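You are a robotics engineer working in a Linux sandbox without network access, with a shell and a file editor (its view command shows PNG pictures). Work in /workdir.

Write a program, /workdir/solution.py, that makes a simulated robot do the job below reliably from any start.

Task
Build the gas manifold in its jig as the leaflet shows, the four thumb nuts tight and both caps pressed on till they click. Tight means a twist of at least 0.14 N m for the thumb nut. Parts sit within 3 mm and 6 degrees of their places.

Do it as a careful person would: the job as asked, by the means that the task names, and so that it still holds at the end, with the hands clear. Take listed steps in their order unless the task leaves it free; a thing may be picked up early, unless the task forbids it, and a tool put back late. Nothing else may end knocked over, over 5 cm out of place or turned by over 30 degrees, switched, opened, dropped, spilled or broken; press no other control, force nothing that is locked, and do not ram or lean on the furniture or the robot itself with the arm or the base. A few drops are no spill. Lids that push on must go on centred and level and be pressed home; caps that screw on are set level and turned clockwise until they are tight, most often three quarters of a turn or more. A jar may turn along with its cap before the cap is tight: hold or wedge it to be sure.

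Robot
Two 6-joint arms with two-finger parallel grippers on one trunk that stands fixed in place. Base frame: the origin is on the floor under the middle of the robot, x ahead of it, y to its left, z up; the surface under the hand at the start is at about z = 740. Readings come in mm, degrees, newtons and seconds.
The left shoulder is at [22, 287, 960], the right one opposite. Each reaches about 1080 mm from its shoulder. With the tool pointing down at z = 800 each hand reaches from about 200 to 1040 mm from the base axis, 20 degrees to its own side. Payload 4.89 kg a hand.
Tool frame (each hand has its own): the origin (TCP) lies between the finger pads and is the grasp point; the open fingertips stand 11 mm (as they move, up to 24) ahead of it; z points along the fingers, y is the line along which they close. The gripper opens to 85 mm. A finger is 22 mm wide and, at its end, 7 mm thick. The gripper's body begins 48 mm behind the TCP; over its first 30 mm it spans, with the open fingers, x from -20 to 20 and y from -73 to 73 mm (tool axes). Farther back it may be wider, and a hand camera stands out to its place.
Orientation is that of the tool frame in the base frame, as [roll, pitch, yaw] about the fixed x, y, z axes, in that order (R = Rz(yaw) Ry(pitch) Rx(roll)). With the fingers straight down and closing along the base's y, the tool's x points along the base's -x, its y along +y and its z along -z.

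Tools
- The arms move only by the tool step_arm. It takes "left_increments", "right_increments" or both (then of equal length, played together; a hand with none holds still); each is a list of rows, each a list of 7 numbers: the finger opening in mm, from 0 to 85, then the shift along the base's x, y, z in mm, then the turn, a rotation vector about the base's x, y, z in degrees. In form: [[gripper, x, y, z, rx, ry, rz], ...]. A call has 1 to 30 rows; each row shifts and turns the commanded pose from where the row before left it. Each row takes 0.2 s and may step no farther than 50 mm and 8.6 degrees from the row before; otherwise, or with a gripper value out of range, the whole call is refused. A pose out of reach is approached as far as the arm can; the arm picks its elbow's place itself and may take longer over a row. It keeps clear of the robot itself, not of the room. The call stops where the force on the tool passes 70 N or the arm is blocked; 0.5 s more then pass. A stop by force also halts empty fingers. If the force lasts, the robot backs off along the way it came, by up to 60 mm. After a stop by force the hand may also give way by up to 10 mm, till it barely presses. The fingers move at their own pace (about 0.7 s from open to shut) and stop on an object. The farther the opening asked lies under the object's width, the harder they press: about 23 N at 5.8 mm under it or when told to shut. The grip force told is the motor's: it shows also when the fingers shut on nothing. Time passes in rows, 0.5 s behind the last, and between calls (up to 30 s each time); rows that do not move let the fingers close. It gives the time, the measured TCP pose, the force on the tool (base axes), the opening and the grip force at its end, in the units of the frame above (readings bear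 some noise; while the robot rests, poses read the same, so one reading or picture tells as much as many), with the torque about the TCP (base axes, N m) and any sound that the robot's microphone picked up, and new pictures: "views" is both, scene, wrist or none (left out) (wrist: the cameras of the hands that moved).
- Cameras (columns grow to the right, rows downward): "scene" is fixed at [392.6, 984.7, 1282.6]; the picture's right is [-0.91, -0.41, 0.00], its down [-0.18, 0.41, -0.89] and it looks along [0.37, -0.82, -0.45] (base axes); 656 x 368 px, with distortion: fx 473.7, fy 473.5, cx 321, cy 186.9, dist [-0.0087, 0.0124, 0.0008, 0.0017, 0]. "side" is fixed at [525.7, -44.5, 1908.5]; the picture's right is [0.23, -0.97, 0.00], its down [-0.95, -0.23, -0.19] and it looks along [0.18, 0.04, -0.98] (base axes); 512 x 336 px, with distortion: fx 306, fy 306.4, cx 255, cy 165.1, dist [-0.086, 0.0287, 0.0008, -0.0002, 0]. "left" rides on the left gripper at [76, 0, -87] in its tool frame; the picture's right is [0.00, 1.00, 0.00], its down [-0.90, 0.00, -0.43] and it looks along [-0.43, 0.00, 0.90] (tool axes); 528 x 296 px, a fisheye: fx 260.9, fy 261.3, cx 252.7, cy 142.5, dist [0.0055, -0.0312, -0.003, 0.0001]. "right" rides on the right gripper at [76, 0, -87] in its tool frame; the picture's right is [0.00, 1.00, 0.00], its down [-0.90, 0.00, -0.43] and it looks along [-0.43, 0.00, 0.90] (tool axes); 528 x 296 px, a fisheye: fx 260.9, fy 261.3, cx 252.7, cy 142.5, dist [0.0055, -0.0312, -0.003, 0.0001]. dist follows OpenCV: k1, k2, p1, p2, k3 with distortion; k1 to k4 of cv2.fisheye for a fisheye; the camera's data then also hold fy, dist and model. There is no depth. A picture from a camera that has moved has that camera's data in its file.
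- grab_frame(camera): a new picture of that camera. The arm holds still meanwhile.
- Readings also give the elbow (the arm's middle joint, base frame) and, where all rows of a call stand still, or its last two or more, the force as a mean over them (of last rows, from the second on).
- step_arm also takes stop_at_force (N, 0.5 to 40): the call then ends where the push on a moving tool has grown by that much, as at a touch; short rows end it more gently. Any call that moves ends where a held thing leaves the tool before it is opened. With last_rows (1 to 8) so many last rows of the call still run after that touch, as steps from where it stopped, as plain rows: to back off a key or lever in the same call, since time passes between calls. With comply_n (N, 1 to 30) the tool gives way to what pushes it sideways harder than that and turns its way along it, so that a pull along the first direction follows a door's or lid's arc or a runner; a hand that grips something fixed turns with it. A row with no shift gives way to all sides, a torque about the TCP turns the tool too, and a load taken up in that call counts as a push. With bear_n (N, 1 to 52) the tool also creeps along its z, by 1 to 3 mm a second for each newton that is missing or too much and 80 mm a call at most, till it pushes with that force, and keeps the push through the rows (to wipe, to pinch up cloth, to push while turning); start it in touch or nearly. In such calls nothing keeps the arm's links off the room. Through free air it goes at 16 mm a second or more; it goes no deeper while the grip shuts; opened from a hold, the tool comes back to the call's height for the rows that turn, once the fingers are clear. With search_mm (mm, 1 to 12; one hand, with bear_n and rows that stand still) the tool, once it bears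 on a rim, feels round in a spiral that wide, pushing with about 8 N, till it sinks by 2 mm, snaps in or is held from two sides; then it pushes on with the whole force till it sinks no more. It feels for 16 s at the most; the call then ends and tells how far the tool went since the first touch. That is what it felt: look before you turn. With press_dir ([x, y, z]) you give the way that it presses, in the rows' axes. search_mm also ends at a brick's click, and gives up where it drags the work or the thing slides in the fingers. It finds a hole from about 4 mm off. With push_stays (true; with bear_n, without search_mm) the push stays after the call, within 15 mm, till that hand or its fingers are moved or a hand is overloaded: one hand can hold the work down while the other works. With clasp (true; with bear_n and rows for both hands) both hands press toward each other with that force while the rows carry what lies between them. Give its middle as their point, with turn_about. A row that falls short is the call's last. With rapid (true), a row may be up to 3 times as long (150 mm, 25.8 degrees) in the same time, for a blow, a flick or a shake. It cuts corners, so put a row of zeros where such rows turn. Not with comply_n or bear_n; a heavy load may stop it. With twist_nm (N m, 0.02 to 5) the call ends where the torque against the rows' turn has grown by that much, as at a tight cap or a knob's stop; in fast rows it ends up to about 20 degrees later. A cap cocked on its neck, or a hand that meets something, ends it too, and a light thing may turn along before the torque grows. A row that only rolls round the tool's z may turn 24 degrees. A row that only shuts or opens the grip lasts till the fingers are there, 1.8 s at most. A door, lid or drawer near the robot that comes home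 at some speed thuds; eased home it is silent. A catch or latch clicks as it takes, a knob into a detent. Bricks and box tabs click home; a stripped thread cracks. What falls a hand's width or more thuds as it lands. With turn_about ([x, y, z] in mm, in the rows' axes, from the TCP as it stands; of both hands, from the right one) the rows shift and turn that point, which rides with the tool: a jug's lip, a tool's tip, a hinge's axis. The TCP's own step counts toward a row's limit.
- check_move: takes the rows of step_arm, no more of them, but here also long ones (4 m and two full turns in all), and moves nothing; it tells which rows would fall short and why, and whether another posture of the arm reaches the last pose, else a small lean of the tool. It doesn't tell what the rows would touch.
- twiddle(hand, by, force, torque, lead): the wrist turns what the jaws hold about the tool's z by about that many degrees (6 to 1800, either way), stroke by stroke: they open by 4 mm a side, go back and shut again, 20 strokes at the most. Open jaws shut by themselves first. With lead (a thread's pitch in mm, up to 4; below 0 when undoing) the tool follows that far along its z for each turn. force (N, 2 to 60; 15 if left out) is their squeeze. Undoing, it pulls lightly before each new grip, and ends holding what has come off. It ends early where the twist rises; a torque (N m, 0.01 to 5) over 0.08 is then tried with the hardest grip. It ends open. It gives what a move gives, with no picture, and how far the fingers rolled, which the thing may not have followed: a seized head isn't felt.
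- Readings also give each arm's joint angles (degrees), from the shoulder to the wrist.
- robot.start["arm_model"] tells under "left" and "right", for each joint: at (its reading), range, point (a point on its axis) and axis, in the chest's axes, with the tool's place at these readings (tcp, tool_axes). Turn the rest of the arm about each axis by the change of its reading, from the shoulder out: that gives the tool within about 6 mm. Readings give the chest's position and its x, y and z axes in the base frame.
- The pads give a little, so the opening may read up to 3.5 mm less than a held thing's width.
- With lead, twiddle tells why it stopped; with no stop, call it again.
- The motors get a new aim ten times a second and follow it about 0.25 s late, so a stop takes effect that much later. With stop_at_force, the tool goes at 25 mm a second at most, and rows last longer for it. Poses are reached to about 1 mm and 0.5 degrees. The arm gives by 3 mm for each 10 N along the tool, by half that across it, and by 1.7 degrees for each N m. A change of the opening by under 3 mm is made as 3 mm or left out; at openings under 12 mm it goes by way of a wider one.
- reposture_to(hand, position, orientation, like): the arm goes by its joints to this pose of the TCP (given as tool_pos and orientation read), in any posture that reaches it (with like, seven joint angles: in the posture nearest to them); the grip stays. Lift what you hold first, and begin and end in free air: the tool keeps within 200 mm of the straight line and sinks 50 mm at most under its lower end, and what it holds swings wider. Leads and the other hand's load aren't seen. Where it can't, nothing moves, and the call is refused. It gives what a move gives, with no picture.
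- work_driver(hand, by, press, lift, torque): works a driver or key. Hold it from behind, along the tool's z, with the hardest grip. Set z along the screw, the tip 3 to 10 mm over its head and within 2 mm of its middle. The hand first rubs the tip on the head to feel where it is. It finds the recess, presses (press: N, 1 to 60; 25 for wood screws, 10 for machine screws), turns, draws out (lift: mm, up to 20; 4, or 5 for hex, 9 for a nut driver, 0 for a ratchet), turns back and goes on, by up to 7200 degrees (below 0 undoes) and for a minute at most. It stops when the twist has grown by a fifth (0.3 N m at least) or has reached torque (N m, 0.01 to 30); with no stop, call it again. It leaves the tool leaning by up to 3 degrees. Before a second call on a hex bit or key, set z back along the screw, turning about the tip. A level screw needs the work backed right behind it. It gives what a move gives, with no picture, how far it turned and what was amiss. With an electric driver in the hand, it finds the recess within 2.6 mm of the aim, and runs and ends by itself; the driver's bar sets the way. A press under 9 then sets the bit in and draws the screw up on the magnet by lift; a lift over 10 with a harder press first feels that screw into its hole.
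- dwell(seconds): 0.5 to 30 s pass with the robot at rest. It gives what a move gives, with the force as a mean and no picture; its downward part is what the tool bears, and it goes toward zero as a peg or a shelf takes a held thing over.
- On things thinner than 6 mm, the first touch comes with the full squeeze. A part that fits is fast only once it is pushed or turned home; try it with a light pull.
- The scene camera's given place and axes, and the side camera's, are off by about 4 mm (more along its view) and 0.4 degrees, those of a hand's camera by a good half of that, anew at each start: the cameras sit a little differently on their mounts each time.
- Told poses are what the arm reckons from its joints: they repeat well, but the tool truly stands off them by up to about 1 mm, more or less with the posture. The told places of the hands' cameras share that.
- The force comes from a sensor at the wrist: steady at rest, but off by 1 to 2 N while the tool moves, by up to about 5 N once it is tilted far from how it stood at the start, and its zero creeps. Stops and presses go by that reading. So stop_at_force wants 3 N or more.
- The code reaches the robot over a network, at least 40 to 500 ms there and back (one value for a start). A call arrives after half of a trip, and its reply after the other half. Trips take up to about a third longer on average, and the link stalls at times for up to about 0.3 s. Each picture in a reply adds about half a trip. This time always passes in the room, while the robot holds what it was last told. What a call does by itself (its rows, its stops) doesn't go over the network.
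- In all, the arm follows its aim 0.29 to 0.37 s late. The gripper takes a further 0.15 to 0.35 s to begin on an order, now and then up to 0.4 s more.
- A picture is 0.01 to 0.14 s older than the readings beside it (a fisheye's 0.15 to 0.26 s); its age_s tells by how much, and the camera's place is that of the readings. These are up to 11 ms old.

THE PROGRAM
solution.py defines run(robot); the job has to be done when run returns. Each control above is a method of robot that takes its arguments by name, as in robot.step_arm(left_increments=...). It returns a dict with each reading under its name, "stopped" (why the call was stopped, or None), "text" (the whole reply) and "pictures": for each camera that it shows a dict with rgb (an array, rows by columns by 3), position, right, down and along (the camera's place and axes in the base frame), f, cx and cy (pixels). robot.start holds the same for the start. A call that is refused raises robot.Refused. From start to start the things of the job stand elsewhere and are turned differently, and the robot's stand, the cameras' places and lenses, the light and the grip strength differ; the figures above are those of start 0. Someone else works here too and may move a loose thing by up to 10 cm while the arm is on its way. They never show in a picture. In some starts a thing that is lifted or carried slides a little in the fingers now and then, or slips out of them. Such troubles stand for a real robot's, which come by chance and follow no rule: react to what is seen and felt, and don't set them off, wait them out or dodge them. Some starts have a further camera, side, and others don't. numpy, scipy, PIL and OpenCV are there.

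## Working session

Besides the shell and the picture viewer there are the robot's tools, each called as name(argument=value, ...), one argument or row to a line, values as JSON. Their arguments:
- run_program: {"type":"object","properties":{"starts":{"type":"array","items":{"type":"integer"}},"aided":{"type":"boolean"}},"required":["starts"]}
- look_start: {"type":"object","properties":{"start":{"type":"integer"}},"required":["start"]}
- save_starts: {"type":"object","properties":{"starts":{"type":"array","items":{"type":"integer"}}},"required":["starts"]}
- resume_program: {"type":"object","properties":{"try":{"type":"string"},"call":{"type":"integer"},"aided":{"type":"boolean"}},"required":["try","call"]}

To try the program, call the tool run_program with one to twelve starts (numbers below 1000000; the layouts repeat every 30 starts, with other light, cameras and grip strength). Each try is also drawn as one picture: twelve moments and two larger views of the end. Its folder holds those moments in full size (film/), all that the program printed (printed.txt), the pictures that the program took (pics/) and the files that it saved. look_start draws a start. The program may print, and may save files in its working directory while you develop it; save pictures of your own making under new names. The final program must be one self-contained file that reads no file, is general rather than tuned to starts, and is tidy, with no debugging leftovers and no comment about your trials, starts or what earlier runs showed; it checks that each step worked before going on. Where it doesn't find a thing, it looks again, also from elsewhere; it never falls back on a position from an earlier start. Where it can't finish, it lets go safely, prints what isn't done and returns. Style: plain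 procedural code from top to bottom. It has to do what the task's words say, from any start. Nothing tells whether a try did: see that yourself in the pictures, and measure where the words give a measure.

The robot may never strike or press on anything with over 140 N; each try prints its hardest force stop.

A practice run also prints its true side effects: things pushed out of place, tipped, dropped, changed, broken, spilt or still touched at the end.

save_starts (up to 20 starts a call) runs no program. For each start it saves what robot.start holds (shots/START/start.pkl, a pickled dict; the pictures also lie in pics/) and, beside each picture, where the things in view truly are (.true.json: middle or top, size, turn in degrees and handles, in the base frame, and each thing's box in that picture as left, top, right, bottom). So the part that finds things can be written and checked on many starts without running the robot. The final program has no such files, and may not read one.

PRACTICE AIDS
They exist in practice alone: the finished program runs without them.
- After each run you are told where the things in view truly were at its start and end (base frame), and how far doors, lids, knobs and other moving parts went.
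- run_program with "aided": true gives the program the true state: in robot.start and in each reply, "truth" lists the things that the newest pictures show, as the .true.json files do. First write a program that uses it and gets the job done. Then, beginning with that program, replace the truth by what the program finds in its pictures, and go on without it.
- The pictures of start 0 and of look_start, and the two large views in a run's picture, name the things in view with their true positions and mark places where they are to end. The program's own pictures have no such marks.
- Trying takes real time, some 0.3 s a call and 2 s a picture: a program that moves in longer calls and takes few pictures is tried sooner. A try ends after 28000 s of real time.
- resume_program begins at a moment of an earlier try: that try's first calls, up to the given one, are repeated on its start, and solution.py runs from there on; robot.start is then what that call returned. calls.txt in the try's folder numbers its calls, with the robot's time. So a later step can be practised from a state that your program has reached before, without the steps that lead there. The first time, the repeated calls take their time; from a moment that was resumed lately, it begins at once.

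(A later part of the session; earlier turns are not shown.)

```bash
cd /workdir; ls; ls src tmp | head -100; wc -l src/*.py; cat build.sh
```

```text
build.sh
old
pics
runs
shots
solution.py
src
start0
tmp
src:
a_geom.py
b_models.py
c_vision.py
d_arms.py
e_plan.py
f_job.py
y_drop.py
y_notight.py
y_survey.py
z_dev.py

tmp:
a.png
an1.py
an2.py
an3.py
an4.py
an5.py
an6.py
an7.py
an8.py
b.png
base.py
c.png
cache.py
cal1.py
cal2.py
cam.py
corr0.npy
cov2.py
cov3.py
cover.py
cv.py
dbg.py
feat.py
fing.pkl
fitdev.py
fitjig.py
fitparts.py
grip.py
kt.py
lay.py
lg.py
m.py
meas.py
mv.py
o1.txt
o2.txt
pt.py
rp.py
show.py
side.png
src_v014b
src_v017
st.py
sv.py
t1.py
t10.py
t11.py
t2.py
t3.py
t4.py
t5.py
t6.py
t7.py
t8.py
t9.py
vt.py
w0.pkl
w1.pkl
w10.pkl
w11.pkl
w12.pkl
w13.pkl
w14.pkl
w15.pkl
w16.pkl
w17.pkl
w18.pkl
w19.pkl
w2.pkl
w20.pkl
w21.pkl
w22.pkl
w23.pkl
w24.pkl
w25.pkl
w26.pkl
w27.pkl
w28.pkl
w29.pkl
w3.pkl
w4.pkl
w5.pkl
w6.pkl
w7.pkl
w8.pkl
w9.pkl
  161 src/a_geom.py
  188 src/b_models.py
  528 src/c_vision.py
  208 src/d_arms.py
  154 src/e_plan.py
  387 src/f_job.py
   25 src/y_drop.py
    7 src/y_notight.py
    5 src/y_survey.py
   87 src/z_dev.py
 1750 total
#!/bin/bash
# usage: build.sh [final | extra dev files]
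cd /workdir
if [ "$1" = final ]; then cat src/[a-f]_*.py > solution.py; else cat src/[a-f]_*.py src/z_dev.py "$@" > solution.py; fi
python -c "exec(open('solution.py').read())" && wc -l solution.py
```

```bash
cd /workdir; cat src/a_geom.py src/b_models.py
```

```text
"""Builds the gas manifold in its jig.

The hand cameras survey the table and are calibrated on the jig. Then, in the leaflet's
order, each part is found, looked at from close by, gripped, felt into its seat and checked.
Lengths are in mm, angles in degrees, and poses are 4 x 4 matrices in the base frame.
"""
import functools
import math
import re

import cv2
import numpy as np
from scipy import ndimage
from scipy.spatial.transform import Rotation

X, Y, UP = np.eye(3)
TABLE = 740.0
world = {}


# ---------------------------------------------------------------- poses

def turn(vector):
    """Rotation matrix of a rotation vector in degrees."""
    return cv2.Rodrigues(np.radians(np.asarray(vector, float)))[0]


def turn_vector(matrix):
    return Rotation.from_matrix(matrix).as_rotvec(degrees=True)


def pose(position=(0, 0, 0), rotation=None):
    result = np.eye(4)
    result[:3, 3] = position
    if rotation is not None:
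        result[:3, :3] = rotation
    return result


def yawed(degrees, position=(0, 0, 0)):
    return pose(position, turn(degrees * UP))


def inverse(p):
    return pose(-p[:3, :3].T @ p[:3, 3], p[:3, :3].T)


def apply(p, points):
    return np.asarray(points, float) @ p[:3, :3].T + p[:3, 3]


def shifted(p, shift):
    return pose(p[:3, 3] + shift, p[:3, :3])


def turned_about(p, vector, point):
    rotation = turn(vector)
    return pose(point + rotation @ (p[:3, 3] - point), rotation @ p[:3, :3])


def unit(v):
    return v / (np.linalg.norm(v, axis=-1, keepdims=True) + 1e-12)


def angle(a, b):
    return np.degrees(np.arccos(np.clip((unit(a) * unit(b)).sum(-1), -1, 1)))


def swing(a, b):
    """The shortest rotation vector that turns direction a into b."""
    axis = np.cross(a, b)
    return (unit(axis) if axis.any() else X) * angle(a, b)


def distance(a, b):
    return float(np.linalg.norm(np.subtract(a, b)))


def ramp(value, low, high):
    return np.clip((value - low) / (high - low), 0, 1)


# ---------------------------------------------------------------- shapes

def extrude(outline, axis, start, end):
    """A convex solid is a pair of matching polygons."""
    outline = np.array(outline, float)
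    return np.array([np.insert(outline, axis, start, 1), np.insert(outline, axis, end, 1)])


def box(x, y, z):
    return extrude([(x[0], y[0]), (x[1], y[0]), (x[1], y[1]), (x[0], y[1])], 2, *z)


def circle(centre, radius, sides=20):
    a = 2 * np.pi * (np.arange(sides) + 0.5) / sides
    return np.array(centre, float) + radius * np.c_[np.cos(a), np.sin(a)]


def rod(axis, centre, start, end, radius, end_radius=None):
    """Cylinder or cone along a coordinate axis."""
    return np.array([np.insert(circle(centre, radius), axis, start, 1),
                     np.insert(circle(centre, end_radius or radius), axis, end, 1)])


def shape(solids, rings=(), spacing=2.0):
    """Face planes and edge samples of convex solids; rings (x, y, z, radius) are marks on top faces."""
    planes, skins, samples = [], [], []
    for low, high in solids:
        sides = np.arange(len(low))
        after = np.roll(sides, -1)
        normals = unit(np.vstack([np.cross(low[after] - low, high - low),
                                  [np.cross(end[1] - end[0], end[2] - end[1]) for end in (low, high)]]))
        on_face = np.vstack([low, low[0], high[0]])
        normals *= np.sign(((on_face - (low + high).mean(0) / 2) * normals).sum(1))[:, None]
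        planes.append(np.c_[normals, (normals * on_face).sum(1)])
        start, end = np.vstack([low, high, low]), np.vstack([low[after], high[after], high])
        face1 = normals[np.tile(sides, 3)]
        face2 = normals[np.r_[0 * sides - 2, 0 * sides - 1, np.roll(sides, 1)]]
        counts = np.maximum(np.round(np.linalg.norm(end - start, axis=1) / spacing), 1).astype(int)
        edge = np.repeat(np.arange(len(counts)), counts)
        share = np.concatenate([(np.arange(count) + 0.5) / count for count in counts])
        points = start[edge] + (end - start)[edge] * share[:, None]
        samples.append(np.c_[points, unit(end - start)[edge], face1[edge], face2[edge]])
        skins.append(np.vstack([low, high, points[counts[edge] * spacing > 60][::3]]))
    for x, y, z, radius in rings:
        samples += [[[x + radius * u, y + radius * v, z, -v, u, 0, *UP, u, v, 0]] for u, v in circle((0, 0), 1)]
    points, along, face1, face2 = np.split(np.vstack(samples), 4, 1)
    skin = np.vstack(skins)
    return {"planes": planes, "all_planes": np.vstack(planes),
            "first_planes": np.cumsum([0] + [len(p) for p in planes[:-1]]),
            "skin": skin, "skin_cuts": np.cumsum([len(s) for s in skins[:-1]], dtype=int),
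            "points": points, "along": along, "face1": face1, "face2": face2,
            "middle": points.mean(0), "radius": np.linalg.norm(skin - points.mean(0), axis=1).max()}


def hidden(body, points, eye):
    """Which points the body hides from the eye (all in the body's frame)."""
    normals, offsets = body["all_planes"][:, :3], body["all_planes"][:, 3] - 0.15
    rate = unit(eye - points) @ normals.T
    rate[np.abs(rate) < 1e-9] = 1e-9
    crossing = (offsets - points @ normals.T) / rate
    enter = np.maximum.reduceat(np.where(rate < 0, crossing, 0), body["first_planes"], 1)
    leave = np.minimum.reduceat(np.where(rate > 0, crossing, 1e6), body["first_planes"], 1)
    return (np.maximum(enter, 0) < leave).any(1)


def visible_edges(body, eye, outline_only):
    """The edge samples that show from the eye, and the direction that leads off the body at each."""
    towards = unit(eye - body["points"])
    front1, front2 = ((towards * body[face]).sum(1) > 0 for face in ("face1", "face2"))
    sharp = (body["face1"] * body["face2"]).sum(1) < 0.6
    index = np.flatnonzero((front1 != front2) | (front1 & sharp & (not outline_only)))
    points, towards = body["points"][index], towards[index]
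    outward = unit(np.cross(towards, body["along"][index]))
    outward *= np.sign((outward * (body["face1"] + body["face2"])[index]).sum(1))[:, None]
    probes = points + 0.4 * outward - 500 * unit(eye - points - 0.4 * outward) if outline_only else points
    shown = ~hidden(body, probes, eye)
    return points[shown], outward[shown]


# ---------------------------------------------------------------- the things of the job

POCKETS = (112.5, 37.5, -37.5, -112.5)
PLATE_TOP, VALVE_TOP, REST_TOP, TRAY_TOP, PEG_SHOULDER = 12.0, 38.0, 33.3, 8.0, 22.0
STUD, TEST_POINT, INLET, TUBE = 19.5, 145.5, -197.0, 17.2
NUT_TOP, THREAD_LENGTH, THREAD_LEAD, TIGHT = 74.85, 4.7, 0.8, 0.2


def jig_blocks():
    """The blue pockets, pipe rests and end stop. The origin lies amid the pockets."""
    solids = [extrude([(181.4, 12), (191.6, 12), (191.6, 59), (185.2, 59), (181.4, 53.4)], 0, -12, 12)]
    for s in (-1, 1):
        wall = np.array([(0, 12), (6, 12), (6, 19), (1.4, 19), (0, 16.6)]) * (s, 1)
        for y in POCKETS:
            solids += [extrude(wall + (y + s * 12.6, 0), 0, -33.6, 33.6),
                       extrude(wall + (s * 27.6, 0), 1, y - 12.6, y + 12.6)]
        ear = np.array([(22.9, REST_TOP), (29.8, REST_TOP), (29.8, 45), (25.65, 45), (22.9, 40.6)])
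        solids.append(box((-29.8, 29.8), (s * 149.2, s * 170.8), (12, REST_TOP)))
        solids += [extrude(ear * (side, 1), 1, s * 149.2, s * 170.8) for side in (-1, 1)]
    return solids


def jig_shape():
    screws = [(x, y, PLATE_TOP + 0.5, 4.35) for x in (-57, 57) for y in (-213.5, 188.5)]
    return shape([box((-65, 65), (-221.5, 196.5), (0, PLATE_TOP))] + jig_blocks(), screws, 3.0)


def tray_shape():
    solids = [box((-49.4, 49.4), (-84.5, 84.5), (0, TRAY_TOP))]
    for y in (-60, -20, 20, 60):
        solids += [rod(2, (-26, y), TRAY_TOP, PEG_SHOULDER, 4.3), rod(2, (-26, y), PEG_SHOULDER, 28, 3),
                   rod(2, (22.4, y), TRAY_TOP, 16, 2)]
    return shape(solids, [(x, y, TRAY_TOP + 0.5, 4.35) for x in (-41, 41) for y in (-76.2, 76.2)], 3.0)


def valve_shape():
    """The long spindle points along -x."""
    def slab(x, y, z, chamfer):
        corners = [(x - chamfer, -y), (x, chamfer - y), (x, y - chamfer), (x - chamfer, y)]
        return [(s * u, s * v, z) for s in (1, -1) for u, v in corners]
    axis = (0, 16.3)
    return shape([np.array([slab(26.9, 12, 0, 2), slab(26.9, 12, 24, 2)]),
                  np.array([slab(26.9, 12, 24, 2), slab(24.9, 10, 26, 0.8)]),
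                  rod(0, axis, -26.9, -36, 7.7), rod(0, axis, -36, -58.3, 3.6),
                  rod(0, axis, 26.9, 34, 6.6), rod(0, axis, 34, 43.2, 5), rod(2, (0, 0), 26, 36, 3.2),
                  rod(2, (-STUD, 0), 26, 35, 2.35), rod(2, (STUD, 0), 26, 40, 2.5)])


def saddle_shape():
    solids = [box((-6, 6), (-9, 9), (21.15, 23))]
    for s in (-1, 1):
        solids += [box((s * 9.05, s * 10.9), (-9, 9), (0, 17.5)), box((s * 10.9, s * 13.5), (-9, 9), (0, 1.85)),
                   extrude([(s * 10.9, 17.5), (s * 6, 23), (s * 5.3, 21.15), (s * 9.05, 16.8)], 1, -9, 9),
                   rod(2, (s * STUD, 0), 0, 1.85, 8.17)]
    return shape(solids)


def pipe_shape():
    """The origin lies between the feet, and the closed end points along +y."""
    def section(a):
        return [(u, INLET + 13 - (13 + v) * np.sin(a), TUBE + 13 - (13 + v) * np.cos(a)) for u, v in circle((0, 0), 8.2)]
    cuts = np.linspace(INLET + 13, 172, 10)
    solids = [rod(1, (0, TUBE), start, end, 8.2) for start, end in zip(cuts, cuts[1:])]
    solids += [np.array([section(a), section(a + np.pi / 6)]) for a in np.arange(3) * np.pi / 6]
    solids += [box((-22, 22), (y - 7.5, y + 7.5), (0, 2)) for y in (-160, 160)]
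    return shape(solids + [rod(1, (0, TUBE), 172, 181, 8.8), rod(2, (0, INLET), TUBE + 13, 45, 8.2),
                           rod(2, (0, INLET), 45, 66.5, 10), rod(2, (0, TEST_POINT), 22, 29, 7),
                           rod(2, (0, TEST_POINT), 29, 41.5, 4.2)], spacing=3.0)


def fingertip(opening):
    """How far the fingertips stand ahead of the TCP."""
    return float(np.interp(opening, [0, 20, 30, 40, 60, 85], [23.8, 24.1, 23.3, 22.1, 18.7, 10.5]))


@functools.lru_cache(None)
def gripper(opening):
    """Shapes of the fingers, of their links and of the bulk of the hand, in the tool frame."""
    y, z = opening / 2, fingertip(opening)
    knuckle = np.interp(opening, [0, 40, 85], [62, 67, 72]), np.interp(opening, [0, 40, 85], [-62, -72, -90])
    fingers, links = [], []
    for s in (-1, 1):
        fingers += [box((-11, 11), (s * y, s * (y + 7)), (z - 38, z)),
                    box((-9, 9), (s * (y + 7), s * (y + 12.5)), (z - 38, z - 5))]
        follower = [(y - 1, z - 38), (y + 13, z - 38), (y + 34, z - 45), (y + 36, z - 56), (y - 1, z - 56)]
        coupler = [(y + 34, z - 45), knuckle, (knuckle[0] - 14, knuckle[1]), (y + 22, z - 52)]
        inner = [(y - 1, z - 46), (y + 14, z - 46), (24, -80), (5, -80)]
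        links += [extrude(np.array(outline) * (s, 1), 0, -half, half)
                  for outline, half in ((follower, 14), (coupler, 12), (inner, 19.5))]
    links.append(box((-15, 15), (-25, 25), (-70, -48)))
    bulk = [box((-20, 20), (-40, 40), (-100, -66)), rod(2, (0, 0), -200, -100, 40),
            box((-55, -29), (-19, 19), (-120, -80)),
            extrude([(64, -94), (89, -82), (100, -105), (38, -126), (38, -114)], 1, -14, 14)]
    return {"tips": shape(fingers, spacing=3.5)["points"], "in_view": shape(fingers + links, spacing=50.0),
            "bulk": shape(links + bulk, spacing=12.0)["points"]}


def pinches(centre, width, closing, tilts, holds, roll=0):
    """Grips that close along an axis of the part and come from above it, or tilted about that axis.

    A hold tells how far the pads reach past the centre, how far they stand aside, and its cost.
    """
    grips = []
    for tilt in tilts:
        rolled = turn(roll * np.cross(closing, UP))
        z = rolled @ turn(tilt * closing) @ -UP
        for y in (rolled @ closing, rolled @ -closing):
            x = np.cross(y, z)
            for depth, aside, cost in holds:
                tcp = centre + (depth - fingertip(width)) * z + aside * x
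                grips.append({"tool": pose(tcp, np.c_[x, y, z]), "width": width, "cost": cost,
                              "centre": np.array(centre, float), "give": 4})
    return grips


def rest(down, rank, leans=((0, 0, 0),)):
    """A way to lie. Rank counts the regrips back to upright; let go at one of the leans, it falls this way."""
    return {"down": unit(np.array(down, float)), "rank": rank, "leans": leans}


def grip_table(grips, symmetry):
    return {"grips": grips, "symmetry": symmetry, "turns": np.array([yawed(a) for a in range(0, 360, symmetry)]),
            **{key + "s": np.array([grip[key] for grip in grips]) for key in ("tool", "width", "cost")}}


def part(body, paint, symmetry, rests, grips, entry, drop, push):
    """entry: height over the seat where it meets its guides; drop: how far it may fall home; push: newtons."""
    return dict(grip_table(grips, symmetry), body=body, paint=paint, rests=rests, entry=entry, drop=drop, push=push)


def cap_part(paint, radius, height, entry):
    body = shape([rod(2, (0, 0), 0, height - 1, radius), rod(2, (0, 0), height - 1, height, radius, radius - 1)])
    grips = pinches((0, 0, height - 7), 2 * radius, Y, (0, 8, 16, 24, 32, 45), [(4, 0, 0), (0, 0, 1)])
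    grips += pinches((0, 0, height / 2), 2 * radius, Y, (45, 135), [(1, 0, 2), (2, 6, 3), (2, -6, 3)])
    return part(body, paint, 15, [rest(-UP, 0), rest(X, 1), rest(UP, 2)], grips, entry, 0, 26)


def make_parts():
    corners = [(2, 7, 2), (2, -7, 2)]
    valve = pinches((0, 0, 17), 24, Y, (0, 10, -10, 20, -20, 30, -30, 40, -40), [(6, 0, 0), (1, 0, 1)])
    seal = pinches((0, 0, 2), 14, Y, (0, 8, 16, 24, 32), [(3.2, 0, 0), (3, 6, 0.8), (3, -6, 0.8), (1.2, 0, 3)])
    saddle = pinches((0, 0, 17), 18, Y, (0, 10, 20, 30, 40, 48), [(2, 0, 0), (-1, 0, 1)])
    saddle += pinches((0, 0, 12), 18, Y, (55, 70, 85, 100, 115, 130, 145, 180), [(3, 0, 1)] + corners)
    nut = pinches((0, 0, 30), 22, Y, (0, 20, 28, 35, 42, 50), [(4, 0, 0), (1.5, 0, 1)] + corners)
    nut += pinches((0, 0, 30), 22, Y, (62, 77, 95, 112, 125, 137), [(4, 0, 3), (2, 7, 3.5), (2, -7, 3.5)])
    nut += pinches((0, 0, 17.5), 35, Y, (0,), [(0, 0, 4), (0, 7, 4), (0, -7, 4), (-2, 9, 5), (-2, -9, 5)], 90)
    nut += pinches((0, 0, 9), 11, Y, (105, 125, 145), [(2, 0, 1), (2, 7, 2), (2, -7, 2)])
    pipe = []
    for side in (-1, 1):
        valve += pinches((-39, 0, 16.3), 15.4, Y, (0,), [(2, 0, 3)], side * 68)
        saddle += pinches((0, 2.5 * side, 13), 21.8, X, side * np.array([8, 22, 34, 45, 56, 66]),
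                          [(2, 0, 3), (0, 0, 3.5)])
    for roll in (0, 10, -10, 20, -20, 30, -30, 65, -65):
        pipe += pinches((0, -12, TUBE), 17, X, (0, 12, -12, 24, -24), [(8, 0, 0), (4, 0, 1)], roll)
    return {
        "valve": part(valve_shape(), "brass", 360,
                      [rest(-UP, 0, [0 * X, 22 * X, -22 * X]), rest(Y, 1), rest(-Y, 1)], valve, 7, 2, 10),
        "seal": part(shape([rod(2, (0, 0), 0, 4, 7)]), "red", 15, [rest(-UP, 0), rest(X, 1)], seal, 10, 4, 6),
        "pipe": part(pipe_shape(), "black", 360,
                     [rest(-UP, 0, [0 * Y, 35 * Y, -35 * Y]), rest((65, 0, 12), 1), rest((-65, 0, 12), 1)],
                     pipe, 19, 1, 12),
        "saddle": part(saddle_shape(), "brass", 180,
                       [rest(-UP, 0, [0 * Y, 20 * Y, 40 * Y]), rest(Y, 1), rest((0.7, 0, 0.72), 1), rest(UP, 2)],
                       saddle, 18, 7.5, 8),
        "nut": part(shape([rod(2, (0, 0), 0, 25, 5.5), rod(2, (0, 0), 25, 35, 11)]), "brass", 15,
                    [rest((25, 0, -5.5), 0, [0 * Y, 20 * Y]), rest(X, 1, ()), rest(UP, 1), rest(-UP, 1)],
                    nut, 7.5, 0, 6),
        "test point cap": cap_part("green", 7.45, 17, 10.5),
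        "inlet cap": cap_part("yellow", 13.4, 18, 13),
    }


def make_seats():
    """Where the parts go in the jig's frame, in the leaflet's order. A nut's seat is the top of its thread."""
    places = [("valve", (0, y, PLATE_TOP)) for y in POCKETS] + [("seal", (0, y, VALVE_TOP)) for y in POCKETS]
    places += [("pipe", (0, 0, REST_TOP))] + [("saddle", (0, y, VALVE_TOP)) for y in POCKETS]
    places += [("nut", (STUD, y, NUT_TOP + THREAD_LENGTH - 35)) for y in POCKETS]
    places += [("test point cap", (0, TEST_POINT, 64.5)), ("inlet cap", (0, INLET, 87))]
    return [{"kind": kind, "place": np.array(place, float), "thing": None, "searches": 0, "looks": 0, "done": False}
            for kind, place in places]


JIG, JIG_BLOCKS, TRAY, PARTS = jig_shape(), shape(jig_blocks()), tray_shape(), make_parts()
LEAFLET = shape([extrude([(0, 0), (190, 0), (150, 260)], 1, -210, 210)], spacing=8.0)
PIPE_INLET = shape([rod(2, (0, INLET), TUBE, 66.5, 8)])
PROBE = grip_table([grip for tilt in (0, 3, 6) for grip in pinches((0, 0, 0), 0, Y, (tilt,), [(-0.19 * tilt, 0, tilt)])], 30)
TWIST = grip_table([grip for tilt in (0, 1.5, 3) for grip in pinches((0, 0, 30), 22, Y, (tilt,), [(3.5, 0, tilt)])], 30)
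```

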